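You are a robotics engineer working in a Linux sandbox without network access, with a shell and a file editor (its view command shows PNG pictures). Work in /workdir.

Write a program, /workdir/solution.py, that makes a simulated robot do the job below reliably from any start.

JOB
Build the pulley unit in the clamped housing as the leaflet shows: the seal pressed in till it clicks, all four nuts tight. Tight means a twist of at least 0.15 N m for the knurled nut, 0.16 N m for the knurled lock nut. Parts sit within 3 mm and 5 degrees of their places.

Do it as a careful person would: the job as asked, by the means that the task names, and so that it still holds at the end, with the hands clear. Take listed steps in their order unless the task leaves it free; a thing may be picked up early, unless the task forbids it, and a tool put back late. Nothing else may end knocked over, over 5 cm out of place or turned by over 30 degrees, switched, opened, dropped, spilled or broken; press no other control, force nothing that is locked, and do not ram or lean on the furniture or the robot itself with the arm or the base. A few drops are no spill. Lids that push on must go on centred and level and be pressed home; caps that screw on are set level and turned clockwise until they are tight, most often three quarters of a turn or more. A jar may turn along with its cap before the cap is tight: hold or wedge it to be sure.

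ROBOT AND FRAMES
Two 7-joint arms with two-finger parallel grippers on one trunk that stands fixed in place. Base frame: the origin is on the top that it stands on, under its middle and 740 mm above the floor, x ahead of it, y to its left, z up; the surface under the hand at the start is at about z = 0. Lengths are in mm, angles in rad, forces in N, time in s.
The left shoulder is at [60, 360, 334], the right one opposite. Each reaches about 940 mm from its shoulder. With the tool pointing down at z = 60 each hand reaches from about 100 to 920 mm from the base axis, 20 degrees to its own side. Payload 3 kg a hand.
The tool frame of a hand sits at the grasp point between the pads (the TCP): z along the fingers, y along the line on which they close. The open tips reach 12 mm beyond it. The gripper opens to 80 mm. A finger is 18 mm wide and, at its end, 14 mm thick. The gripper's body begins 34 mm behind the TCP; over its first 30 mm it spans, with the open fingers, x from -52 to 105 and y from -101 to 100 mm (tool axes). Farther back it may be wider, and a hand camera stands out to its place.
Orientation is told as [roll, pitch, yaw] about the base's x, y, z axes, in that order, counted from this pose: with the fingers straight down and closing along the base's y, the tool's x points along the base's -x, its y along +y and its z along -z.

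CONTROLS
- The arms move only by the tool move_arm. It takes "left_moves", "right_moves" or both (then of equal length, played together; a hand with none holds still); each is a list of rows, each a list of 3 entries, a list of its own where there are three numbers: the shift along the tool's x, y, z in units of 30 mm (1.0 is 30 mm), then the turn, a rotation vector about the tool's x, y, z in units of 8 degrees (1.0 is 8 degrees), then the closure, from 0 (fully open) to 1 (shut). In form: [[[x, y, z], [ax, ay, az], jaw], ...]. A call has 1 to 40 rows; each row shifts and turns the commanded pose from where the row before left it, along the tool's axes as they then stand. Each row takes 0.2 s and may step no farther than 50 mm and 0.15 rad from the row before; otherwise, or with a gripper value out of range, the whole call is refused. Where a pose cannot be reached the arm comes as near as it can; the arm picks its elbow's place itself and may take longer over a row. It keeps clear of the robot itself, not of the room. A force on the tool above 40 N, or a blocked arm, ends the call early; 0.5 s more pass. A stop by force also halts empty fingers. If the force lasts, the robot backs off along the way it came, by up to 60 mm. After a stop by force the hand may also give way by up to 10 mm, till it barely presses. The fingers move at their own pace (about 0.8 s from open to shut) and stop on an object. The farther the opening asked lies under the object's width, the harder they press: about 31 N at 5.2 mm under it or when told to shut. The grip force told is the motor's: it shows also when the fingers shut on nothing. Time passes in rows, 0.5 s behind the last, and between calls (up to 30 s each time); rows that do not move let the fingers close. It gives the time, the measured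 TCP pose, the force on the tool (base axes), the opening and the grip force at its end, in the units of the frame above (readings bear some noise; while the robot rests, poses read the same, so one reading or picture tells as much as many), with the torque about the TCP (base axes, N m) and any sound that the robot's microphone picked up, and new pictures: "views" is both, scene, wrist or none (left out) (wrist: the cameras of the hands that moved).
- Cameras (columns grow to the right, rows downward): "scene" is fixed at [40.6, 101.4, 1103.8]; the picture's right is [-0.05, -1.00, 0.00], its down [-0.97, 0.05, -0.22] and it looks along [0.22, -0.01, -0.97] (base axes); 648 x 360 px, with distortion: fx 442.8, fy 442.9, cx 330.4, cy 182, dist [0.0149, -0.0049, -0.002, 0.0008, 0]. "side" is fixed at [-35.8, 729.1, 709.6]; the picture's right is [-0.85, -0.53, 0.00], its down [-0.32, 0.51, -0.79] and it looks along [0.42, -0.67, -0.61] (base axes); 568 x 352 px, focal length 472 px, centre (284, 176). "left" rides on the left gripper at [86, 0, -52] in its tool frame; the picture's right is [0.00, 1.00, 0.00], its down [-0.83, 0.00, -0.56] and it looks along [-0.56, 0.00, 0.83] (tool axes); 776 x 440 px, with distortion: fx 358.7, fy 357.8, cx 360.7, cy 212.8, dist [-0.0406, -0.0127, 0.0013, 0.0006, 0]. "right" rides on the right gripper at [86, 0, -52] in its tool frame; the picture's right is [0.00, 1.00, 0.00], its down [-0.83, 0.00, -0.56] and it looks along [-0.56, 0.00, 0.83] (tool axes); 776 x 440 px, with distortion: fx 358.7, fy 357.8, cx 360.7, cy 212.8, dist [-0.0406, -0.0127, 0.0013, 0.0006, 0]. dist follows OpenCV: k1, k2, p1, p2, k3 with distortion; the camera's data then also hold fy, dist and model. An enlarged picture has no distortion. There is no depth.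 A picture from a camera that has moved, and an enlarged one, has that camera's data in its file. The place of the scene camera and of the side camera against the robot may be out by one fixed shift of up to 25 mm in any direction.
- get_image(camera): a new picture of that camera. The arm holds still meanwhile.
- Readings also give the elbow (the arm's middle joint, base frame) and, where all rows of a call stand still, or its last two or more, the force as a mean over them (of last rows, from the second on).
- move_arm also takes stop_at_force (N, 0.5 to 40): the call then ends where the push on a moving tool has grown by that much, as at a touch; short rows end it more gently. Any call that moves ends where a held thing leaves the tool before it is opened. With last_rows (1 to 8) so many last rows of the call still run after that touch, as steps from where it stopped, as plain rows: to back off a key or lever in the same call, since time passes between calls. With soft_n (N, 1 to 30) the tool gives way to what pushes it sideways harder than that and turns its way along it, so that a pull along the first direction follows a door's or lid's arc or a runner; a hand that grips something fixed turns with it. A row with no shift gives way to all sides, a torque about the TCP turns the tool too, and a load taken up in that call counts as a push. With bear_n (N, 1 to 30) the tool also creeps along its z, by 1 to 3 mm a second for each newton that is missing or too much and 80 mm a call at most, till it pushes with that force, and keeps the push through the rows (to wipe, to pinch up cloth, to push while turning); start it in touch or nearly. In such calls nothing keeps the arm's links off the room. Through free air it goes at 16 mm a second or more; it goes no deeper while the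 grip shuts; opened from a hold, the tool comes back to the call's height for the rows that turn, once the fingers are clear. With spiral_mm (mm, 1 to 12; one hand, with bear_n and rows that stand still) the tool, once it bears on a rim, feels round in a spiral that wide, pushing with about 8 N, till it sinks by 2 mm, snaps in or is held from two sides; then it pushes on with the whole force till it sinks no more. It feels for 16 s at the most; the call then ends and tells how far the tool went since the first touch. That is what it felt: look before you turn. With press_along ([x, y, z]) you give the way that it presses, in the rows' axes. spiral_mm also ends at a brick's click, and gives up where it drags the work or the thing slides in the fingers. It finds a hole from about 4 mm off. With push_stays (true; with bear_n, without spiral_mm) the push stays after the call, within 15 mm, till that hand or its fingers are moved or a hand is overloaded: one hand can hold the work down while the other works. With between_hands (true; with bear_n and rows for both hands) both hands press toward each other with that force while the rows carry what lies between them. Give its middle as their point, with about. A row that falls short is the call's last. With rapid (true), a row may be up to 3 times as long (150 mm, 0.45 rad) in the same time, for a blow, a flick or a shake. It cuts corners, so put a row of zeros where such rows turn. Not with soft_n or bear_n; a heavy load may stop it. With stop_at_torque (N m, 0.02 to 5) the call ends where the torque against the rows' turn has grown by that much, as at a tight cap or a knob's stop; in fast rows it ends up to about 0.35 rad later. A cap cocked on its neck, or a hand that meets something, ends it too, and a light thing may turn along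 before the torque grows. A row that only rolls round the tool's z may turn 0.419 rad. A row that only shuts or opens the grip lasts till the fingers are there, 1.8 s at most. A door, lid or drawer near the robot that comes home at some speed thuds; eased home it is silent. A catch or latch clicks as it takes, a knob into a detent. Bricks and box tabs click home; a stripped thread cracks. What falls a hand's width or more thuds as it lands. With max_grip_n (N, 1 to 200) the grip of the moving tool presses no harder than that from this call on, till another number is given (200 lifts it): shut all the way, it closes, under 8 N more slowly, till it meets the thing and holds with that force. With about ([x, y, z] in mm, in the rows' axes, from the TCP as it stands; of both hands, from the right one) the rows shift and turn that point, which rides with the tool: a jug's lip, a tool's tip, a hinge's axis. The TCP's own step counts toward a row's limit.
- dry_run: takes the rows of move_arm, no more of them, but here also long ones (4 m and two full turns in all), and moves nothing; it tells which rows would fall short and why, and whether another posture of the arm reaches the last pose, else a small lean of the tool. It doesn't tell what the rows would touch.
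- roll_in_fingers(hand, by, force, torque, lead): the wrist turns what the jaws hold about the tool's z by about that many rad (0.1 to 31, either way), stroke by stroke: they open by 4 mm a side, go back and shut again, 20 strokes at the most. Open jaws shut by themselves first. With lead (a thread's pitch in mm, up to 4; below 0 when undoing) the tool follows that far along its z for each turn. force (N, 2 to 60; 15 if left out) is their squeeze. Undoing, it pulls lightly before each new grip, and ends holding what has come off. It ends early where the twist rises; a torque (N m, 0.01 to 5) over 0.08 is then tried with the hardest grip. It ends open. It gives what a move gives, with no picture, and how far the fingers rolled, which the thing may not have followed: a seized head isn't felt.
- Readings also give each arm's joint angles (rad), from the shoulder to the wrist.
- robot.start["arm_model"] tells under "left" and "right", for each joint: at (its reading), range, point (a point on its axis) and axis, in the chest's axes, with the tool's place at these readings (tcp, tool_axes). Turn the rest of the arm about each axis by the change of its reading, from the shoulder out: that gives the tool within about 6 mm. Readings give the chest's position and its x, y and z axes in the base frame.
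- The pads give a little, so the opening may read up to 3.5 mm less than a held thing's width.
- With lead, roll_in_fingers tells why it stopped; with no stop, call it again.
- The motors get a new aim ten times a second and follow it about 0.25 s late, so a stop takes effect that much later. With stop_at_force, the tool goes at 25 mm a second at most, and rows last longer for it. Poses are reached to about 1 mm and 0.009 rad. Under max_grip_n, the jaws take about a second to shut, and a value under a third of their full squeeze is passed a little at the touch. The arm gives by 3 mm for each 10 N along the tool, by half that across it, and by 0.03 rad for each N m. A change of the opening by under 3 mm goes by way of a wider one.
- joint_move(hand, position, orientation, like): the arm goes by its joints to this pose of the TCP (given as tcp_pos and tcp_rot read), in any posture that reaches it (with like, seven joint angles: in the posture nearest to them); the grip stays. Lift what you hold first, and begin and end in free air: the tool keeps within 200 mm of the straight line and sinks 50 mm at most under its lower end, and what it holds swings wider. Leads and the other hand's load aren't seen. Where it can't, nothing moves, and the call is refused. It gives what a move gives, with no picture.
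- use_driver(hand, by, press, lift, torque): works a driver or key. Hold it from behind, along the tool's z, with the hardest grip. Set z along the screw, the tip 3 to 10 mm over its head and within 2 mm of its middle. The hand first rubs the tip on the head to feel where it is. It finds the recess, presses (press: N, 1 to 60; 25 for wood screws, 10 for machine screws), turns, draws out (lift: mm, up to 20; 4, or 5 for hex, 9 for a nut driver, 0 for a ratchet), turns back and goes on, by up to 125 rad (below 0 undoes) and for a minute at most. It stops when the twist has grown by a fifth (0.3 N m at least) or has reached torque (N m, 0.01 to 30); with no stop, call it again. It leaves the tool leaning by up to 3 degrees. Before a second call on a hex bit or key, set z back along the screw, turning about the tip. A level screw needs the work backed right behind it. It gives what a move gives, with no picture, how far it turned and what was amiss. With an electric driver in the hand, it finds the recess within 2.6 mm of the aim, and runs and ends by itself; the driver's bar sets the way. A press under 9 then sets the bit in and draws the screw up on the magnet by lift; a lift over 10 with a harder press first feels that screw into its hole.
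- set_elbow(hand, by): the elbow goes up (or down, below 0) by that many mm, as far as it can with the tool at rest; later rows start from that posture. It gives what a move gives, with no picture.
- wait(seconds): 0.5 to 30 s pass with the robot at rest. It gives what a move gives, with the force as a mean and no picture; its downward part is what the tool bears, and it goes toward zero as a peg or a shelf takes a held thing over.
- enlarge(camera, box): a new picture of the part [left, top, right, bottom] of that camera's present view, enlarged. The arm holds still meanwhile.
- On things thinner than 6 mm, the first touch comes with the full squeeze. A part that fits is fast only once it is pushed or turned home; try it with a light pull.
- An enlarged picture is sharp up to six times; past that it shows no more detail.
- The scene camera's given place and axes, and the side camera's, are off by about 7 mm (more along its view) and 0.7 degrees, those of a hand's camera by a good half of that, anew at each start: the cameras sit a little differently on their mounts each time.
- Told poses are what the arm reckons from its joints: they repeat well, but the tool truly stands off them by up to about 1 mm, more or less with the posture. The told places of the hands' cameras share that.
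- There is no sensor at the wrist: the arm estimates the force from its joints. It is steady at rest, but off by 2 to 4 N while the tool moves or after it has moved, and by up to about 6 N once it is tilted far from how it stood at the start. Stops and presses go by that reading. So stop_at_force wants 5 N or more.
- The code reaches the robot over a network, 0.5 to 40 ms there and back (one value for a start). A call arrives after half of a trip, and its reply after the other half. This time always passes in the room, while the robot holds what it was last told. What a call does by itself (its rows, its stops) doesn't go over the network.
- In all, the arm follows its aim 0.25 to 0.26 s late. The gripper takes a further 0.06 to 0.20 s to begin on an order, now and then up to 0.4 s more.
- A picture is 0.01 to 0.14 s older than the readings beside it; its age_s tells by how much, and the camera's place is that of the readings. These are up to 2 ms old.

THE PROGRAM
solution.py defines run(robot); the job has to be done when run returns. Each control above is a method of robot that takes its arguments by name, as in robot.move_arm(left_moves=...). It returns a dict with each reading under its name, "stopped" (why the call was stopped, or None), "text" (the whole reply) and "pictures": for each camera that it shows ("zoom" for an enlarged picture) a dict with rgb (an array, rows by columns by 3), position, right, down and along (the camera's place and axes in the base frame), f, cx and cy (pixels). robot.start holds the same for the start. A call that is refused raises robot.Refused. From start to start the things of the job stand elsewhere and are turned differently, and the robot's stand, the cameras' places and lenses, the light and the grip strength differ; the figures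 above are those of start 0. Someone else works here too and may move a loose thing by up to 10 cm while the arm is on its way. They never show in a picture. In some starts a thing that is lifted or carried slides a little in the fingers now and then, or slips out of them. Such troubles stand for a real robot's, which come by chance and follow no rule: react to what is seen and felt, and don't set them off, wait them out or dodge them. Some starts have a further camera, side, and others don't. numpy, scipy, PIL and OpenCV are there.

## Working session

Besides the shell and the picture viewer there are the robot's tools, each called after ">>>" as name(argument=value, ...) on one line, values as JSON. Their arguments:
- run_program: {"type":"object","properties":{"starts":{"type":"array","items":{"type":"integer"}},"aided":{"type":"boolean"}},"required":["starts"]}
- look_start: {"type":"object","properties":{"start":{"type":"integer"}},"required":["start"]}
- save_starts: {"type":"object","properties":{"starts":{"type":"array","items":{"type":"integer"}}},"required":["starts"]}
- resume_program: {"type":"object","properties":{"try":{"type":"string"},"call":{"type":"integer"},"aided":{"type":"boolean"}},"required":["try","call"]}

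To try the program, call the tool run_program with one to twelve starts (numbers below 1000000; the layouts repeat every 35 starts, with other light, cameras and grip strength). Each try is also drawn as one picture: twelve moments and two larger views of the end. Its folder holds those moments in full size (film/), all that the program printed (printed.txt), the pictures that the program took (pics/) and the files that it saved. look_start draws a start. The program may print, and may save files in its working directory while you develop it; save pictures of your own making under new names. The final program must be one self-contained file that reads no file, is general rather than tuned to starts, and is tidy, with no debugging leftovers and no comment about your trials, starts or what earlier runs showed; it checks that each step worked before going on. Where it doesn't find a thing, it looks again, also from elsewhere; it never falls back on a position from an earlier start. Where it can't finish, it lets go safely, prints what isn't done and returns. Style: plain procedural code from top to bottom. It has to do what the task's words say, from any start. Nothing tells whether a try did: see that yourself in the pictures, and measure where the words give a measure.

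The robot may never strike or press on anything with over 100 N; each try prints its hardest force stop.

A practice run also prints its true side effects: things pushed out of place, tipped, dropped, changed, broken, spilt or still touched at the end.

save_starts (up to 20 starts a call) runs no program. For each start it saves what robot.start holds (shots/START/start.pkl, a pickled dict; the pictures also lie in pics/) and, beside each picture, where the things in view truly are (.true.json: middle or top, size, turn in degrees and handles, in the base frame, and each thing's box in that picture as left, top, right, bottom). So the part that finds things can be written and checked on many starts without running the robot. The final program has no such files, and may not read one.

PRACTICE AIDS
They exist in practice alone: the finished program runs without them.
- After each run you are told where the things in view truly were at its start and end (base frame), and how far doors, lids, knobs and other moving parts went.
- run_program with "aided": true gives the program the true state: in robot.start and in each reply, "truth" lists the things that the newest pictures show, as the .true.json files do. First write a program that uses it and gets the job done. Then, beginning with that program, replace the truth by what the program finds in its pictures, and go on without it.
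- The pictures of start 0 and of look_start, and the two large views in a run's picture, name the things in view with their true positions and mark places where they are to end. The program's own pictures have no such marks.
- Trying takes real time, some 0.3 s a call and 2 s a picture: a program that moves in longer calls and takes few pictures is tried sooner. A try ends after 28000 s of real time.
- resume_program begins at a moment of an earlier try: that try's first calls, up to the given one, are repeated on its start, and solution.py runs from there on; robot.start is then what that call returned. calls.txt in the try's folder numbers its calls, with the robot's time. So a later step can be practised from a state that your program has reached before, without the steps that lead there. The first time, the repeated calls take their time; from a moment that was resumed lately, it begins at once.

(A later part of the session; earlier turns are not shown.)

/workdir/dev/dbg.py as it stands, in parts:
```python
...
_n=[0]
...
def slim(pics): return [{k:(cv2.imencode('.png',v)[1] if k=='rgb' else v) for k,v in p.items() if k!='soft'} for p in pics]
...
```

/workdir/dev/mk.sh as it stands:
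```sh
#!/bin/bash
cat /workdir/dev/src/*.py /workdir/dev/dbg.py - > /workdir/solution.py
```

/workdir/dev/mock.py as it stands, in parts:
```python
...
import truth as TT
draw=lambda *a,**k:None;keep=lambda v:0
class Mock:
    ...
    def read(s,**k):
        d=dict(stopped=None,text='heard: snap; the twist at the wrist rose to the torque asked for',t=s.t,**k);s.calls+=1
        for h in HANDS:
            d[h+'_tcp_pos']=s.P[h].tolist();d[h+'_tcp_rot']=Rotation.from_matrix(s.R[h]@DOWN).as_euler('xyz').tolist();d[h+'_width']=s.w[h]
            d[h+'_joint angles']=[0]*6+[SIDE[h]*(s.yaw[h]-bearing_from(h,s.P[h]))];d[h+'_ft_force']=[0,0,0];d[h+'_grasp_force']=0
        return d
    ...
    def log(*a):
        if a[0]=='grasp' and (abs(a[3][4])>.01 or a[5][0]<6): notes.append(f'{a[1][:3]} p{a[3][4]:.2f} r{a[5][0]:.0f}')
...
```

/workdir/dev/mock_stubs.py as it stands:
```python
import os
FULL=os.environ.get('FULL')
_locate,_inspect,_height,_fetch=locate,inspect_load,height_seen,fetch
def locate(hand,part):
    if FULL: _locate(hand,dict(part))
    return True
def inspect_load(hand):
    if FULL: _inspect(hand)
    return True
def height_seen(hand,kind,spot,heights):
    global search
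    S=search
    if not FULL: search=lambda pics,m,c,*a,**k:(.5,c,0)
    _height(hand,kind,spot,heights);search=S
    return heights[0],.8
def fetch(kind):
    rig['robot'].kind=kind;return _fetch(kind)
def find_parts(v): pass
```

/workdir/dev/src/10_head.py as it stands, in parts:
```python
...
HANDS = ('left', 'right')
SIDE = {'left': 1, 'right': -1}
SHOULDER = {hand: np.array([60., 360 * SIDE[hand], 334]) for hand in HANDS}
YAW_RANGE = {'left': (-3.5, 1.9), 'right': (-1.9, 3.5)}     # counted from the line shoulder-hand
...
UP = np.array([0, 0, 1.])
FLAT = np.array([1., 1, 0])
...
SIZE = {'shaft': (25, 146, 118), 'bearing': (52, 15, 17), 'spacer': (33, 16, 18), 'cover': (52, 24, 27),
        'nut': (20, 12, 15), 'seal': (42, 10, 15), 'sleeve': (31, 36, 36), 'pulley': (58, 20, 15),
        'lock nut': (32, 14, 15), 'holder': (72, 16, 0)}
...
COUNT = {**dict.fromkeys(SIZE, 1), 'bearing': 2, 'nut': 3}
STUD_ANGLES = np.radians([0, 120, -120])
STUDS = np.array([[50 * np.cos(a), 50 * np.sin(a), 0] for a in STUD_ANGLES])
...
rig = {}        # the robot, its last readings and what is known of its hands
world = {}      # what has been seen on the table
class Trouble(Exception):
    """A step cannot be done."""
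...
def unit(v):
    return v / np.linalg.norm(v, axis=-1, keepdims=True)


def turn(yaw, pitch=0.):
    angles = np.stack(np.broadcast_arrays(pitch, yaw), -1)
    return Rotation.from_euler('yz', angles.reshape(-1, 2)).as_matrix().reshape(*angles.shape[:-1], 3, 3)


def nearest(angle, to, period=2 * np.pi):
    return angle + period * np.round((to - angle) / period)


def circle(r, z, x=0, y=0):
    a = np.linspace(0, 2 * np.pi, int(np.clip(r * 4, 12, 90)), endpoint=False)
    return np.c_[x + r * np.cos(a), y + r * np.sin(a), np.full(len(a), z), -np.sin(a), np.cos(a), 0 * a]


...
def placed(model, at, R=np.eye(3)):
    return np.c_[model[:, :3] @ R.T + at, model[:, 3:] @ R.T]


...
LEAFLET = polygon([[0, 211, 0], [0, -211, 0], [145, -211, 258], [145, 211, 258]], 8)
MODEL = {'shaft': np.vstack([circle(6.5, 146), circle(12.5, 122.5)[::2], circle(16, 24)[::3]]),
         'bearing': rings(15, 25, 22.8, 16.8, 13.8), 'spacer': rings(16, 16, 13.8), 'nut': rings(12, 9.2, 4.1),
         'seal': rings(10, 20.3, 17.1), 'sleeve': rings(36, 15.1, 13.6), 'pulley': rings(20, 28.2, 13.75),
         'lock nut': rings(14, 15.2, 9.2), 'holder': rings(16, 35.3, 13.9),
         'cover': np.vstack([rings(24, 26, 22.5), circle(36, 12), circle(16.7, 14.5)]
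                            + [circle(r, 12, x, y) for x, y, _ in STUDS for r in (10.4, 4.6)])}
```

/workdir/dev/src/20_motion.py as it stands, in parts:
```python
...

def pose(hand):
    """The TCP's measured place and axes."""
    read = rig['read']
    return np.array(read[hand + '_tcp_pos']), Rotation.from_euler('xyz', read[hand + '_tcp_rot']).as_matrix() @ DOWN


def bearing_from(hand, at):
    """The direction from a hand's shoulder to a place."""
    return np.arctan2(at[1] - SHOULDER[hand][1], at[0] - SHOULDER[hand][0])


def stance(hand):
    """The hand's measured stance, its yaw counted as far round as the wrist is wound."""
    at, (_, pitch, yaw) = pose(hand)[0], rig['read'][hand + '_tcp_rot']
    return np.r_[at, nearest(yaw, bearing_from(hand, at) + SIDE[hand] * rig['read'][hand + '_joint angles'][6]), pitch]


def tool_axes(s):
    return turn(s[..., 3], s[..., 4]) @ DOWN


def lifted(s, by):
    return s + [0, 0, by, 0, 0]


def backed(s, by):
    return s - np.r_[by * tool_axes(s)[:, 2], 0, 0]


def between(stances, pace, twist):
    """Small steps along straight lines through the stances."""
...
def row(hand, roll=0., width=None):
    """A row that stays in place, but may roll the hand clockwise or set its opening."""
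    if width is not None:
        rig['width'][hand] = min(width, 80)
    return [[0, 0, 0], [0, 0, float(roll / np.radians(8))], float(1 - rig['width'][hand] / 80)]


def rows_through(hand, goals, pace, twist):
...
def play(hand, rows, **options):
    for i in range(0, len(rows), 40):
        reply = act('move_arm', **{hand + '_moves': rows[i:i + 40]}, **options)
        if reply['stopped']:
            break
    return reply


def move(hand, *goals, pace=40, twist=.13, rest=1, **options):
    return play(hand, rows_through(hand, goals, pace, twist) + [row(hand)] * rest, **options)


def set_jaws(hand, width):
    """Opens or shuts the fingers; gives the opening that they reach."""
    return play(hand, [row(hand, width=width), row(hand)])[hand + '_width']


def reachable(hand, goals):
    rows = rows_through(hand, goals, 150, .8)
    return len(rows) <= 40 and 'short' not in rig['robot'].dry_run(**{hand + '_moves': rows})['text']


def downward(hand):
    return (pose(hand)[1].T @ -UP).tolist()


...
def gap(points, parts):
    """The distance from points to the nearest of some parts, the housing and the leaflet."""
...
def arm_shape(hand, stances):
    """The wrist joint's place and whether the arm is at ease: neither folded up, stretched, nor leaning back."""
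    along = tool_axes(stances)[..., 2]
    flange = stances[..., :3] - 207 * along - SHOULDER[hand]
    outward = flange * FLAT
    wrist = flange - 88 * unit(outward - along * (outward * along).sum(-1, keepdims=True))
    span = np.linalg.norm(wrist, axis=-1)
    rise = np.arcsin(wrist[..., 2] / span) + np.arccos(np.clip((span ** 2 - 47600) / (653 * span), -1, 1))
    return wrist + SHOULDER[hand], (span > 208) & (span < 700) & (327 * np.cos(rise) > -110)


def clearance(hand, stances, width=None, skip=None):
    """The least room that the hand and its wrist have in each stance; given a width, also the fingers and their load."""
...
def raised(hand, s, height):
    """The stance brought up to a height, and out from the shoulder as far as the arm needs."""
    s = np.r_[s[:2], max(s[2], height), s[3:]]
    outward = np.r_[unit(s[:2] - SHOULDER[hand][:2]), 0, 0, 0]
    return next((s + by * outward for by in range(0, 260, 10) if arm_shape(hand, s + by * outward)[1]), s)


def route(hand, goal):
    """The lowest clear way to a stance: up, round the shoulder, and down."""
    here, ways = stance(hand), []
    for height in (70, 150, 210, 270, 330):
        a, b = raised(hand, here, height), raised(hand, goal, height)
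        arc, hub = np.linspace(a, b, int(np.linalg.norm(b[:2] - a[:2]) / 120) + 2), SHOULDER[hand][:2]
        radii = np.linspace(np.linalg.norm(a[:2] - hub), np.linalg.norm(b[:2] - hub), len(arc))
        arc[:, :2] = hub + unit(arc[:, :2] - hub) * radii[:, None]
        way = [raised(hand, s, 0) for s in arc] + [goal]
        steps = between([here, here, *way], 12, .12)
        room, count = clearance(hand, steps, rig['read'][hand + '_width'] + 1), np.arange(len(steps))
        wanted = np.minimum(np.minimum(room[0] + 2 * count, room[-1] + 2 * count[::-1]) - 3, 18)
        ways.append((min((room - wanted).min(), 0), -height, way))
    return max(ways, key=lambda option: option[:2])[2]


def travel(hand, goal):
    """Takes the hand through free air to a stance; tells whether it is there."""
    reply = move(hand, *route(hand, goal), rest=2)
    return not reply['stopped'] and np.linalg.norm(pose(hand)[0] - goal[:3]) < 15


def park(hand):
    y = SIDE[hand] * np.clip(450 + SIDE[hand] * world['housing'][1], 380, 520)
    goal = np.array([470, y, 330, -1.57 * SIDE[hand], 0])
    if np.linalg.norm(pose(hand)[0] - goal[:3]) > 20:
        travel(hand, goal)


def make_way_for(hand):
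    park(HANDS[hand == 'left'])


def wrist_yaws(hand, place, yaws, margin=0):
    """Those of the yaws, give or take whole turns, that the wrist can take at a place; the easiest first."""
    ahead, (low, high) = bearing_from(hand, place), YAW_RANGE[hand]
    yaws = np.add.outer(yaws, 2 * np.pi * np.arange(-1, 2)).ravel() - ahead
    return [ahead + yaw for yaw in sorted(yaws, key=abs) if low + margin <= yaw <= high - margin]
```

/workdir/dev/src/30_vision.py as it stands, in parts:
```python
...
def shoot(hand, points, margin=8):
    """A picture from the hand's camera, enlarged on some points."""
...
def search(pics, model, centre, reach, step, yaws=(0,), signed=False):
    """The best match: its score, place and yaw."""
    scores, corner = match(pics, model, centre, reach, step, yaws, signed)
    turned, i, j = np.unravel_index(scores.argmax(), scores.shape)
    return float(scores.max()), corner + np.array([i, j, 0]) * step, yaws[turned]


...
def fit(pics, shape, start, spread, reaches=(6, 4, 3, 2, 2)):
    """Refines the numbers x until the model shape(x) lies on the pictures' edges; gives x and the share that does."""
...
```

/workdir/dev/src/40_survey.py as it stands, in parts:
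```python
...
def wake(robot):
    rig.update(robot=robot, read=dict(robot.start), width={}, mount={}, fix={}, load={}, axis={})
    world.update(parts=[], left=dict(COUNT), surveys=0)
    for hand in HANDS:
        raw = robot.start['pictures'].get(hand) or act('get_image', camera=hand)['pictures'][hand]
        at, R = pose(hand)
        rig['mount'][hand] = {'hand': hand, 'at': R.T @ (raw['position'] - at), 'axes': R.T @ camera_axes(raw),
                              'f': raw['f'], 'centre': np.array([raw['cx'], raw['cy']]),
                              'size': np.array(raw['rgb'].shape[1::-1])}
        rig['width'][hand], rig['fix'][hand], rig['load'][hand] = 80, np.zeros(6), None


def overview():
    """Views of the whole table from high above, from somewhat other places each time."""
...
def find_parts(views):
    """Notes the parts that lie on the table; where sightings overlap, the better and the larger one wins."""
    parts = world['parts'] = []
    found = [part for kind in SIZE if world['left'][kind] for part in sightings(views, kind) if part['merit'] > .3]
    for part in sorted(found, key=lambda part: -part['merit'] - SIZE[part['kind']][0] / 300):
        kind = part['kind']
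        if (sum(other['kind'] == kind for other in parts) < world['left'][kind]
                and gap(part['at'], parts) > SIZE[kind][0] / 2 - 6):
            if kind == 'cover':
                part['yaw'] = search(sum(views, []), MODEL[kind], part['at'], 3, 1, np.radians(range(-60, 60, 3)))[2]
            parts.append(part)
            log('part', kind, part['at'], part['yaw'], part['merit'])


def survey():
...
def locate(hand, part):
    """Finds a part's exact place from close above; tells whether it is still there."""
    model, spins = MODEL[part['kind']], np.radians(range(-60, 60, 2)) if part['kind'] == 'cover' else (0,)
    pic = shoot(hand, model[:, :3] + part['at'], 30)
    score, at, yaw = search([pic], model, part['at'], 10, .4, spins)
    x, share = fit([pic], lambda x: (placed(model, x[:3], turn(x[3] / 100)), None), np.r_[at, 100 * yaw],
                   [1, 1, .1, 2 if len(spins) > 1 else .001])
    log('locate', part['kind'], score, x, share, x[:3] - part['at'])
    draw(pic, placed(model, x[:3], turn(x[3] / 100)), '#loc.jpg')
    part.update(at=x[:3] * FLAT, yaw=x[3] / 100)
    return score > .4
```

View /workdir/tmp/m.png

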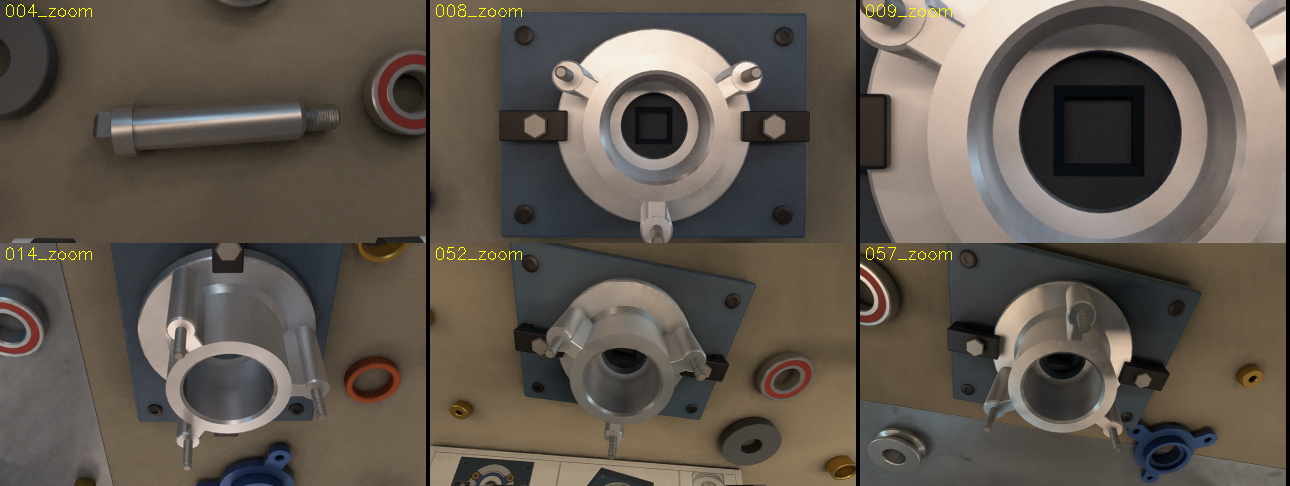

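```bash
cd /workdir; cp -r dev/src dev/src_v1; python - <<'E'
import re
def sub(f,a,b,n=1):
    s=open(f).read(); assert a in s,(f,a); open(f,'w').write(s.replace(a,b,n))
M='dev/src/20_motion.py'
sub(M,'''    """The wrist joint's place and whether the arm is at ease: neither folded up, stretched, nor leaning back."""''',
'''    """The wrist joint's place, and whether the arm is at ease: not folded up, stretched, leaning back or crowded."""''')
sub(M,'''    return wrist + SHOULDER[hand], (span > 208) & (span < 700) & (327 * np.cos(rise) > -110)''',
'''    apart = np.linalg.norm((stances[..., :3] - 100 * along - SHOULDER[other(hand)]) * FLAT, axis=-1)
    return wrist + SHOULDER[hand], (span > 208) & (span < 700) & (327 * np.cos(rise) > -110) & (apart > 225)''')
sub(M,'''    """The stance brought up to a height, and out from the shoulder as far as the arm needs."""
    s = np.r_[s[:2], max(s[2], height), s[3:]]
    outward = np.r_[unit(s[:2] - SHOULDER[hand][:2]), 0, 0, 0]
    return next((s + by * outward for by in range(0, 260, 10) if arm_shape(hand, s + by * outward)[1]), s)''',
'''    """The stance brought up to a height, and out from the shoulders as far as the arm needs."""
    s = np.r_[s[:2], max(s[2], height), s[3:]]
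    return next((moved_out(s, by) for by in range(0, 260, 10) if arm_shape(hand, moved_out(s, by))[1]), s)''')
sub(M,'''def backed(s, by):''','''def moved_out(s, by):
    """The stance shifted away from the nearer shoulder."""
    return s + np.r_[by * unit(s[:2] - SHOULDER[HANDS[int(s[1] < 0)]][:2]), 0, 0, 0]


def backed(s, by):''')
sub(M,'''def pose(hand):''','''def other(hand):
    return HANDS[hand == 'left']


def pose(hand):''')
sub(M,'''def route(hand, goal):
    """The lowest clear way to a stance: up, round the shoulder, and down."""
    here, ways = stance(hand), []''','''def route(hand, here, goal):
    """The lowest clear way between two stances: up, round the shoulder, and down."""
    ways = []''')
sub(M,"move(hand, *route(hand, goal), rest=2)","move(hand, *route(hand, stance(hand), goal), rest=2)")
sub(M,'''def make_way_for(hand):
    park(HANDS[hand == 'left'])


''','')
S='dev/src/40_survey.py'
sub(S,"    make_way_for(hand)\n","    park(other(hand))\n")
sub(S,"sum(other['kind'] == kind for other in parts)","[known['kind'] for known in parts].count(kind)")
sub(S,"world.update(parts=[], left=dict(COUNT), surveys=0)","world.update(parts=[], left=dict(COUNT), surveys=0, spoilt=[])")
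sub(S,"[1, 1, .1, 2 if len(spins) > 1 else .001])","[1, 1, .5, 2 if len(spins) > 1 else .001])")
sub(S,"    draw(pic, placed(model, x[:3], turn(x[3] / 100)), '#loc.jpg')\n","    draw(pic, placed(model, x[:3], turn(x[3] / 100)), '#loc.jpg')\n    dump('loc', pic, hand=hand, part=part)\n")
sub('dev/src/10_head.py',"np.vstack([circle(6.5, 146), circle(12.5, 122.5)[::2], circle(16, 24)[::3]])","np.vstack([circle(6.5, 146), circle(12.5, 122.5)[::2], circle(16, 24)[::3]])")
E
cat >> dev/dbg.py <<'E'
def dump(tag,pic,**k): pickle.dump(dict(pic=slim([pic])[0],rig={a:rig[a] for a in('fix','axis','mount','load')},read={a:b for a,b in rig['read'].items() if a!='pictures'},**k),open(f'{_n[0]:04d}_{tag}.pkl','wb'))
E
cat > dev/src/50_grasp.py <<'E'
# ---------------------------------------------------------------- picking up and holding

def opening(kind):
    return min(SIZE[kind][0] + 16, 80)


def approach(grip):
    """The stances on the way to a grip: one to look from, and one just above it."""
    return [backed(lifted(grip, 22), 68), lifted(grip, 22), grip]


def grips(hand, part):
    """The stances in which a hand can grip a part, each with its cost."""
    ahead = bearing_from(hand, part['at'])
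    yaw, pitch = (a.ravel() for a in np.meshgrid(ahead + np.arange(*YAW_RANGE[hand], .1), np.arange(-4, 11) * .075))
    z = SIZE[part['kind']][2] + 12 * (np.cos(pitch) - 1) + 9 * np.sin(abs(pitch))
    stances = np.c_[part['at'] + z[:, None] * UP, yaw, pitch]
    stances = stances[arm_shape(hand, np.array([approach(s) for s in stances]))[1].all(1)]
    found = []
    for s in stances:
        room = clearance(hand, between(approach(s), 12, 1), opening(part['kind']), part).min()
        reach = np.linalg.norm(s[:2] - SHOULDER[hand][:2])
        if room > -1:
            found.append((40 * abs(s[4]) + 2 * abs(s[3] - ahead) + max(reach - 400, 0) / 25
                          - np.interp(room, [-1, 4, 20], [-25, 0, 8]), hand, part, s))
    return found


def spoilt(hand, grip):
    """Whether a grip is much like one that has proved to be no good."""
    return any(hand == who and abs(grip - bad) @ [.02, .02, 0, 1, 4] < .45 for who, bad in world['spoilt'])


def plan_grasp(kind):
    """The easiest grip on any part of a kind that the arm can reach, with room to spare, and carry on from."""
    options = [option for part in world['parts'] if part['kind'] == kind for hand in HANDS
               for option in grips(hand, part)]
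    for cost, hand, part, grip in sorted(options, key=lambda option: option[0]):
        if not spoilt(hand, grip):
            park(other(hand))
            look, above, low = (moved_out(s, -5) for s in approach(grip))
            over = np.r_[world['housing'] + 200 * UP, bearing_from(hand, world['housing']), grip[4]]
            if reachable(hand, [*route(hand, stance(hand), look), above, low, above, *route(hand, above, over)]):
                log('grasp', kind, hand, grip, cost, clearance(hand, grip[None], opening(kind), part), len(world['spoilt']))
                return hand, part, grip
            world['spoilt'].append((hand, grip))
    return None


def holds(hand):
    """Whether the fingers are still shut on the part."""
    load = rig['load'][hand]
    return bool(load) and abs(rig['read'][hand + '_width'] - SIZE[load['kind']][0] + 1.5) < 3.5


def let_go(hand, width):
    set_jaws(hand, width)
    rig['load'][hand] = None


def pick(hand, part, grip):
    """Grips a part and lifts it off the table; tells whether it is held."""
    kind, rig['width'][hand] = part['kind'], 80
    if not travel(hand, approach(grip)[0]) or not locate(hand, part):
        return False
    grip[:2], rig['width'][hand] = part['at'][:2], opening(kind)
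    if (move(hand, backed(approach(grip)[1], 25))['stopped']
            or move(hand, approach(grip)[1], pace=5, stop_at_force=10)['stopped']
            or move(hand, grip, pace=5, stop_at_force=10)['stopped']):
        world['spoilt'].append((hand, grip))
    else:
        set_jaws(hand, 0)
        at, R = pose(hand)
        rig['load'][hand] = {'kind': kind, 'at': R.T @ (part['at'] - at), 'axes': R.T @ turn(part['yaw']), 'grip': grip}
        if holds(hand):
            world['parts'] = [known for known in world['parts'] if known is not part]
            move(hand, approach(grip)[1], pace=10)
            return True
        let_go(hand, opening(kind))
    move(hand, *approach(grip)[1::-1], pace=20)
    return False


def fetch(kind):
    """Picks up a part of a kind, looking over the table again where that fails; gives the hand that holds it."""
    for _ in range(5):
        plan = plan_grasp(kind)
        if plan and pick(*plan):
            return plan[0]
        find_parts(overview())
    raise Trouble(f'the {kind} cannot be found or picked up')


def put_back(hand):
    """Sets the held part down where it was picked up, if it is still in the fingers."""
    load = rig['load'][hand]
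    if holds(hand):
        travel(hand, lifted(load['grip'], 30))
        move(hand, load['grip'], pace=4, stop_at_force=8)
        let_go(hand, opening(load['kind']))
        move(hand, *approach(load['grip'])[1::-1], pace=20)
    rig['load'][hand] = None


def inspect_load(hand):
    """Measures how the part sits between the fingers; tells whether it is seen there."""
    load, (at, R) = rig['load'][hand], pose(hand)
    model = MODEL[load['kind']]
    pic = shoot(hand, placed(model, at + R @ load['at'], R @ load['axes'])[:, :3], 35)
    dump('hand', pic, hand=hand)
    pivot = min(SIZE[load['kind']][1:]) * UP

    def seat(x):
        """The part's place and axes in the tool's frame after a shift, a lean and a spin."""
        axes = turn(0, x[3] / 100) @ load['axes'] @ turn(x[4] / 100)
        return load['at'] + (load['axes'] - axes) @ pivot + x[:3], axes

    guesses, tilt = [], np.arctan2(load['axes'][0, 2], -load['axes'][2, 2])
    for lean in np.arange(min(tilt, 0) - .2, max(tilt, 0) + .21, .02 if load['kind'] == 'shaft' else .05) * 100:
        origin, axes = seat([0, 0, 0, lean, 0])
        seen = {**pic, 'at': (R.T @ (pic['at'] - at) - origin) @ axes, 'axes': axes.T @ R.T @ pic['axes']}
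        for z in np.arange(-6, 3.1, 1.5):
            score, shift, _ = search([seen], model, z * UP, 6, .3)
            guesses.append((score - .015 * np.linalg.norm(shift), [*axes @ shift, lean, 0]))
    score, guess = max(guesses)
    x, share = fit([pic], lambda x: (placed(placed(model, *seat(x)), at, R), None), guess,
                   [1, 1, 1, 3, 2 if load['kind'] == 'cover' else .001], (10, 8, 6, 4, 3, 2, 2))
    log('in hand', load['kind'], score, x, share, 'y', seat(x)[0][1])
    draw(pic, placed(placed(model, *seat(x)), at, R), '#hand.jpg')
    if score > .35:
        load['at'], load['axes'] = seat(x)
    return score > .35 or load['kind'] == 'shaft'


def holding_stance(hand, place, yaw):
    """The stance near a yaw in which the held part stands upright on a place, a cover's holes toward the studs."""
    load = rig['load'][hand]
    s = np.array([0, 0, 0, yaw, np.arctan2(load['axes'][0, 2], -load['axes'][2, 2])])
    if load['kind'] == 'cover':
        ear = tool_axes(s) @ load['axes'][:, 0]
        s[3] -= nearest(np.arctan2(ear[1], ear[0]), 0, 2 * np.pi / 3)
    s[:3] = place - tool_axes(s) @ load['at']
    return s


E
cat > dev/src/60_build.py <<'E'
# ---------------------------------------------------------------- building

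def carry(hand, place, height, depth):
    """Brings the held part to a height over a place, turned so that it can go down; tells whether it is there."""
    ahead = bearing_from(hand, place)
    ends = np.array([holding_stance(hand, place + depth * UP, ahead + yaw) for yaw in np.arange(*YAW_RANGE[hand], .2)])
    costs = abs(ends[:, 3] - ahead) - np.minimum(clearance(hand, ends), 10).round()
    for end in ends[costs.argsort()[:10]]:
        if reachable(hand, route(hand, stance(hand), lifted(end, height - depth)) + [end]):
            log('carry', end, clearance(hand, end[None]))
            return travel(hand, lifted(end, height - depth)) and holds(hand) and inspect_load(hand)
    return False


def lower(hand, place, heights):
    """Lowers the held part's underside along an upright line, feeling round where it catches."""
    for z in heights:
        goal = holding_stance(hand, place + z * UP, stance(hand)[3])
        if move(hand, goal, pace=5, twist=.03, stop_at_force=10)['stopped'] and holds(hand):
            if stance(hand)[2] > goal[2] + 2.5:
                play(hand, [row(hand)] * 2, bear_n=8, spiral_mm=4, press_along=downward(hand))
    return holds(hand)


def withdraw(hand):
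    move(hand, raised(hand, stance(hand), 195), pace=25)


def deliver(kind, spot, height, depth, heights):
    """Fetches a part and lowers it over a spot of the housing; gives the hand, which still holds it."""
    for _ in range(4):
        hand = fetch(kind)
        place = rig['axis'][hand] + spot
        if holds(hand) and carry(hand, place, height, depth) and lower(hand, place, heights(hand)):
            return hand
        log('lost or askew', kind)
        put_back(hand)
        find_parts(overview())
    raise Trouble(f'the {kind} cannot be brought to its place')


def height_seen(hand, kind, spot, heights):
    """Looks down on a spot of the housing: at which of the heights does a part's underside seem to be, and how surely?"""
    place, yaw = rig['axis'][hand] + spot, stance(hand)[3]
    rig['width'][hand] = 80
    move(hand, raised(hand, np.r_[place + turn(yaw) @ [30, 0, 200], yaw, 0], 0), rest=2)
    model = MODEL[kind][MODEL[kind][:, 2] > SIZE[kind][1] - 30]
    pic = shoot(hand, np.vstack([model[:, :3] + place + z * UP for z in (heights[0], heights[-1])]))
    dump('seat', pic, hand=hand, kind=kind, spot=spot, heights=heights)
    scores = [search([pic], model, place + z * UP, 1.5, .25)[0] for z in heights]
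    z = heights[np.argmax(scores)]
    log('height', kind, z, max(scores))
    draw(pic, placed(model, search([pic], model, place + z * UP, 1.5, .25)[1]), '#seat.jpg')
    return z, max(scores)


def seat_shaft():
    hand = deliver('shaft', 0, 130, 60, lambda hand: (130, 32))
    axis, yaw = rig['axis'][hand], stance(hand)[3]
    move(hand, holding_stance(hand, axis + 9 * UP, yaw), pace=1.5, stop_at_force=7)
    at, R = pose(hand)
    foot = axis + (at + R @ rig['load'][hand]['at']) * UP
    move(hand, *[holding_stance(hand, foot, yaw - SIDE[hand] * by) for by in np.arange(1, 18) / 10], twist=.051,
         bear_n=6, press_along=downward(hand))
    let_go(hand, 45)
    withdraw(hand)
    height_seen(hand, 'shaft', 0, np.arange(4, 30))
    world['left']['shaft'] -= 1


def thread_on(kind, seat):
    hand = deliver(kind, 0, 175, 140, lambda hand: (175, 163, max(126.5 - stance(hand)[2] + 175, seat + 1)))
    let_go(hand, opening(kind))
    withdraw(hand)
    height_seen(hand, kind, 0, np.arange(seat - 6, 150))
    world['left'][kind] -= 1
    return hand


def strokes(hand, kind, start, count, squeeze=3, way=1):
    """Turns a nut by strokes of the wrist, with a grip that slips before it can harm the thread."""
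    width, sweep = SIZE[kind][0], 1.5 * way
    rig['width'][hand] = width + 7
    rows = rows_through(hand, [start], 10, .13)
    for _ in range(count):
        rows += [row(hand, width=width - squeeze), row(hand)] + [row(hand, sweep / 4)] * 4 + [row(hand)]
        rows += [row(hand, width=width + 7)] + [row(hand, -sweep / 4)] * 4 + [row(hand)]
    return play(hand, rows)


def tighten(hand, kind, spot, middle, tops):
    """Screws a nut down in strokes about a middle yaw, till the wrist feels it tight."""
    starts = [np.r_[rig['axis'][hand] + spot + z * UP, middle + .75, 0] for z in tops]
    rig['width'][hand] = SIZE[kind][0] + 7
    travel(hand, raised(hand, starts[0], 195))
    move(hand, lifted(starts[0], 20), pace=20)
    move(hand, starts[0], pace=5, stop_at_force=10)
    for start in starts:
        strokes(hand, kind, start, 3)
    for _ in range(6):
        if 'torque asked for' in act('roll_in_fingers', hand=hand, by=1, force=30, torque=.25, lead=1)['text']:
            break
        strokes(hand, kind, starts[-1], 3)
    rig['width'][hand] = SIZE[kind][0] + 7
    withdraw(hand)


def fit_nut(angle, stud):
    hand = deliver('nut', stud, 175, 101.5, lambda hand: (175, 116, 101.5))
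    place = rig['axis'][hand] + stud
    let_go(hand, 27)
    withdraw(hand)
    height_seen(hand, 'nut', stud, np.arange(88, 116, .5))
    world['left']['nut'] -= 1
    hand = next(h for h in (hand, *HANDS) if wrist_yaws(h, place, [angle], .8))
    park(other(hand))
    tighten(hand, 'nut', stud, wrist_yaws(hand, place, [angle], .8)[0], np.linspace(115, 111.5, 9))
    height_seen(hand, 'nut', stud, np.arange(88, 116, .5))


def press_seal(hand):
    axis = rig['axis'][hand]
    s = np.array([0, 0, 0, bearing_from(hand, axis), .78])
    s[:3] = axis - tool_axes(s) @ [-9, 0, 12]
    rig['width'][hand] = 33
    travel(hand, lifted(s, 190))
    move(hand, lifted(s, 150), pace=15)
    move(hand, lifted(s, 120), pace=5, stop_at_force=10)
    move(hand, lifted(s, 103), pace=1.5, stop_at_force=20)
    withdraw(hand)
    height_seen(hand, 'seal', 0, np.arange(94, 115, .5))


def run(robot):
    wake(robot)
    try:
        survey()
        seat_shaft()
        for kind, seat in (('bearing', 36.5), ('spacer', 51.5), ('bearing', 67.5), ('cover', 83)):
            thread_on(kind, seat)
        for angle, stud in zip(STUD_ANGLES, STUDS):
            fit_nut(angle, stud)
        press_seal(thread_on('seal', 102))
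        thread_on('sleeve', 82.5)
        thread_on('pulley', 118.5)
        hand = thread_on('lock nut', 147)
        tighten(hand, 'lock nut', 0, bearing_from(hand, rig['axis'][hand]), np.linspace(160, 154, 8))
        height_seen(hand, 'lock nut', 0, np.arange(130, 160, .5))
        experiment(hand)
    except Trouble as trouble:
        print('Not done:', trouble)
    for hand in HANDS:
        put_back(hand)
        park(hand)


E
cat > tmp/exp.py <<'E'

_heard=[]
_act2=act
def act(control,**k):
    r=_act2(control,**k)
    if 'heard' in r.get('text',''): _heard.append(r['text'].split('heard')[1][:12])
    return r
def experiment(hand):
    log('EXPERIMENT',_heard)
    axis=rig['axis'][hand];ahead=bearing_from(hand,axis)
    S=lambda z,y:np.r_[axis+z*UP,ahead+y,0]
    rig['width'][hand]=40
    travel(hand,S(195,.75));move(hand,S(154,.75),pace=10)
    for i in range(4):
        if any('pop' in h for h in _heard): break
        strokes(hand,'lock nut',S(154,.75),1,squeeze=32)
    if not any('pop' in h for h in _heard): return withdraw(hand)
    log('UNDO')
    for z in np.linspace(154,162,11): strokes(hand,'lock nut',S(z,-.75),3,squeeze=32,way=-1)
    free=next(p for p in (world['housing']+[x,y,0] for x in(0,40,-40) for y in(170,-170,220,-220)) if gap(p,world['parts'])>60)
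    for kind,z,dx in(('lock nut',162,45),('pulley',133.5,-25)):
        rig['width'][hand]=opening(kind)
        travel(hand,S(195,0));move(hand,S(z,0),pace=10);set_jaws(hand,0)
        move(hand,S(200,0),pace=5,stop_at_force=15)
        move(hand,np.r_[free+[dx,0,200],ahead,0],np.r_[free+[dx,0,40],ahead,0]);move(hand,np.r_[free+[dx,0,16],ahead,0],pace=5,stop_at_force=10)
        set_jaws(hand,opening(kind));withdraw(hand)
    height_seen(hand,'seal',0,np.arange(94,115,.5))
    s = np.array([0, 0, 0, ahead, .78])
    s[:3] = axis - tool_axes(s) @ [-9, 0, 12]
    rig['width'][hand] = 35
    travel(hand, lifted(s, 190));move(hand, lifted(s, 150), pace=15)
    move(hand, lifted(s, 122), pace=5, stop_at_force=10)
    log('PRESS AGAIN')
    move(hand, lifted(s, 103), pace=1.5, stop_at_force=20)
    withdraw(hand)
E
sed -i 's/^draw=lambda \*a,\*\*k:None;keep=lambda v:0/draw=dump=experiment=lambda *a,**k:None;keep=lambda v:0/' dev/mock.py
(python dev/mock.py 1 3 6 7 10 11 13 15 17 18 > tmp/m0 2>&1 &  python dev/mock.py 19 20 21 22 24 25 26 28 30 34 > tmp/m1 2>&1; wait); cat tmp/m0 tmp/m1
```

```text
1 555s 246 (0.6, 'cover', 'right', [328.0, -284.0, 35.0]) bea p0.07 r50 bea p0.53 r80 cov p0.07 r19 nut p0.45 r9 sea p0.38 r184 pul p0.22 r178 cpu15
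3 556s 246 (4.3, 'seal', 'right', [411.0, -165.0, 22.0]) cov p0.67 r29 nut p0.38 r111 pul p0.60 r194 cpu21
6 541s 244 (6.0, 'bearing', 'left', [418.0, 66.0, 24.0]) bea p0.38 r114 cov p-0.15 r44 nut p0.07 r24 nut p0.45 r107 cpu16
7 567s 248 (-1.0, 'cover', 'right', [330.0, -132.0, 34.0]) nut p0.22 r40 sle p0.45 r172 pul p0.15 r173 cpu23
10 561s 248 (19.8, 'lock nut', 'right', [180.0, -84.0, 15.0]) pul p0.53 r108 cpu22
11 554s 246 (4.1, 'pulley', 'left', [165.0, 32.0, 37.0]) sha p0.75 r105 spa p0.22 r52 cov p0.60 r35 sle p0.67 r37 loc p0.22 r98 cpu19
13 561s 246 (-1.0, 'bearing', 'left', [291.0, -5.0, 24.0]) nut p0.53 r45 nut p0.67 r87 nut p0.60 r16 loc p0.00 r3 cpu19
15 540s 244 (7.9, 'sleeve', 'right', [335.0, -46.0, 58.0]) spa p0.07 r25 nut p0.07 r56 nut p0.53 r154 pul p-0.15 r22 cpu20
17 558s 246 (12.4, 'cover', 'right', [458.0, -57.0, 49.0]) bea p0.53 r111 nut p0.53 r73 sea p0.07 r16 cpu17
18 563s 248 (8.6, 'seal', 'right', [417.0, -161.0, 28.0]) cov p0.60 r20 sle p0.30 r138 pul p0.53 r186 cpu21
19 560s 246 (1.8, 'bearing', 'right', [416.0, -14.0, 54.0]) sha p0.60 r122 bea p0.07 r73 spa p0.07 r21 bea p0.00 r2 nut p0.53 r58 sle p0.45 r168 cpu19
20 552s 247 (-1.0, 'cover', 'right', [188.0, -37.0, 34.0]) bea p0.07 r25 bea p0.67 r17 sle p0.07 r32 pul p0.22 r90 cpu21
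21 560s 248 (5.0, 'nut', 'right', [304.0, -152.0, 15.0]) bea p0.07 r32 nut p0.00 r5 nut p0.30 r55 sle p0.60 r94 pul p0.30 r145 cpu20
22 561s 247 (-0.8, 'pulley', 'left', [285.0, 148.0, 22.0]) bea p0.22 r46 bea p0.67 r70 cov p0.15 r43 nut p0.22 r70 nut p0.75 r102 cpu16
24 559s 246 (4.6, 'bearing', 'right', [417.0, -100.0, 30.0]) bea p0.00 r5 nut p0.22 r55 sle p0.15 r21 pul p0.53 r177 loc p0.45 r46 cpu19
25 568s 248 (3.1, 'seal', 'left', [410.0, 133.0, 37.0]) bea p0.07 r76 bea p0.53 r48 cpu22
26 568s 248 (18.6, 'nut', 'right', [442.0, -184.0, 15.0]) spa p-0.07 r93 cov p0.45 r52 nut p0.15 r54 pul p0.45 r173 cpu20
28 545s 245 (14.0, 'cover', 'right', [324.0, -197.0, 34.0]) sha p0.07 r90 nut p0.15 r50 nut p0.30 r150 sle p0.45 r33 pul p0.38 r115 cpu17
30 552s 249 (11.0, 'sleeve', 'left', [232.0, 93.0, 58.0]) bea p0.07 r92 sea p0.45 r61 pul p0.38 r69 loc p0.07 r161 cpu23
34 543s 245 (3.8, 'shaft', 'right', [378.0, -238.0, 140.0]) bea p0.07 r21 cov p0.60 r37 sle p0.15 r15 cpu23
```

```bash
cd /workdir; dev/mk.sh < tmp/exp.py; python -c "import ast;ast.parse(open('solution.py').read())"; wc -l solution.py; df -h . | tail -1; ls runs | tail -2
```

```text
877 solution.py
/dev/vda        252G  2.4G   79G   3% /
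023_start43
023_start46
```

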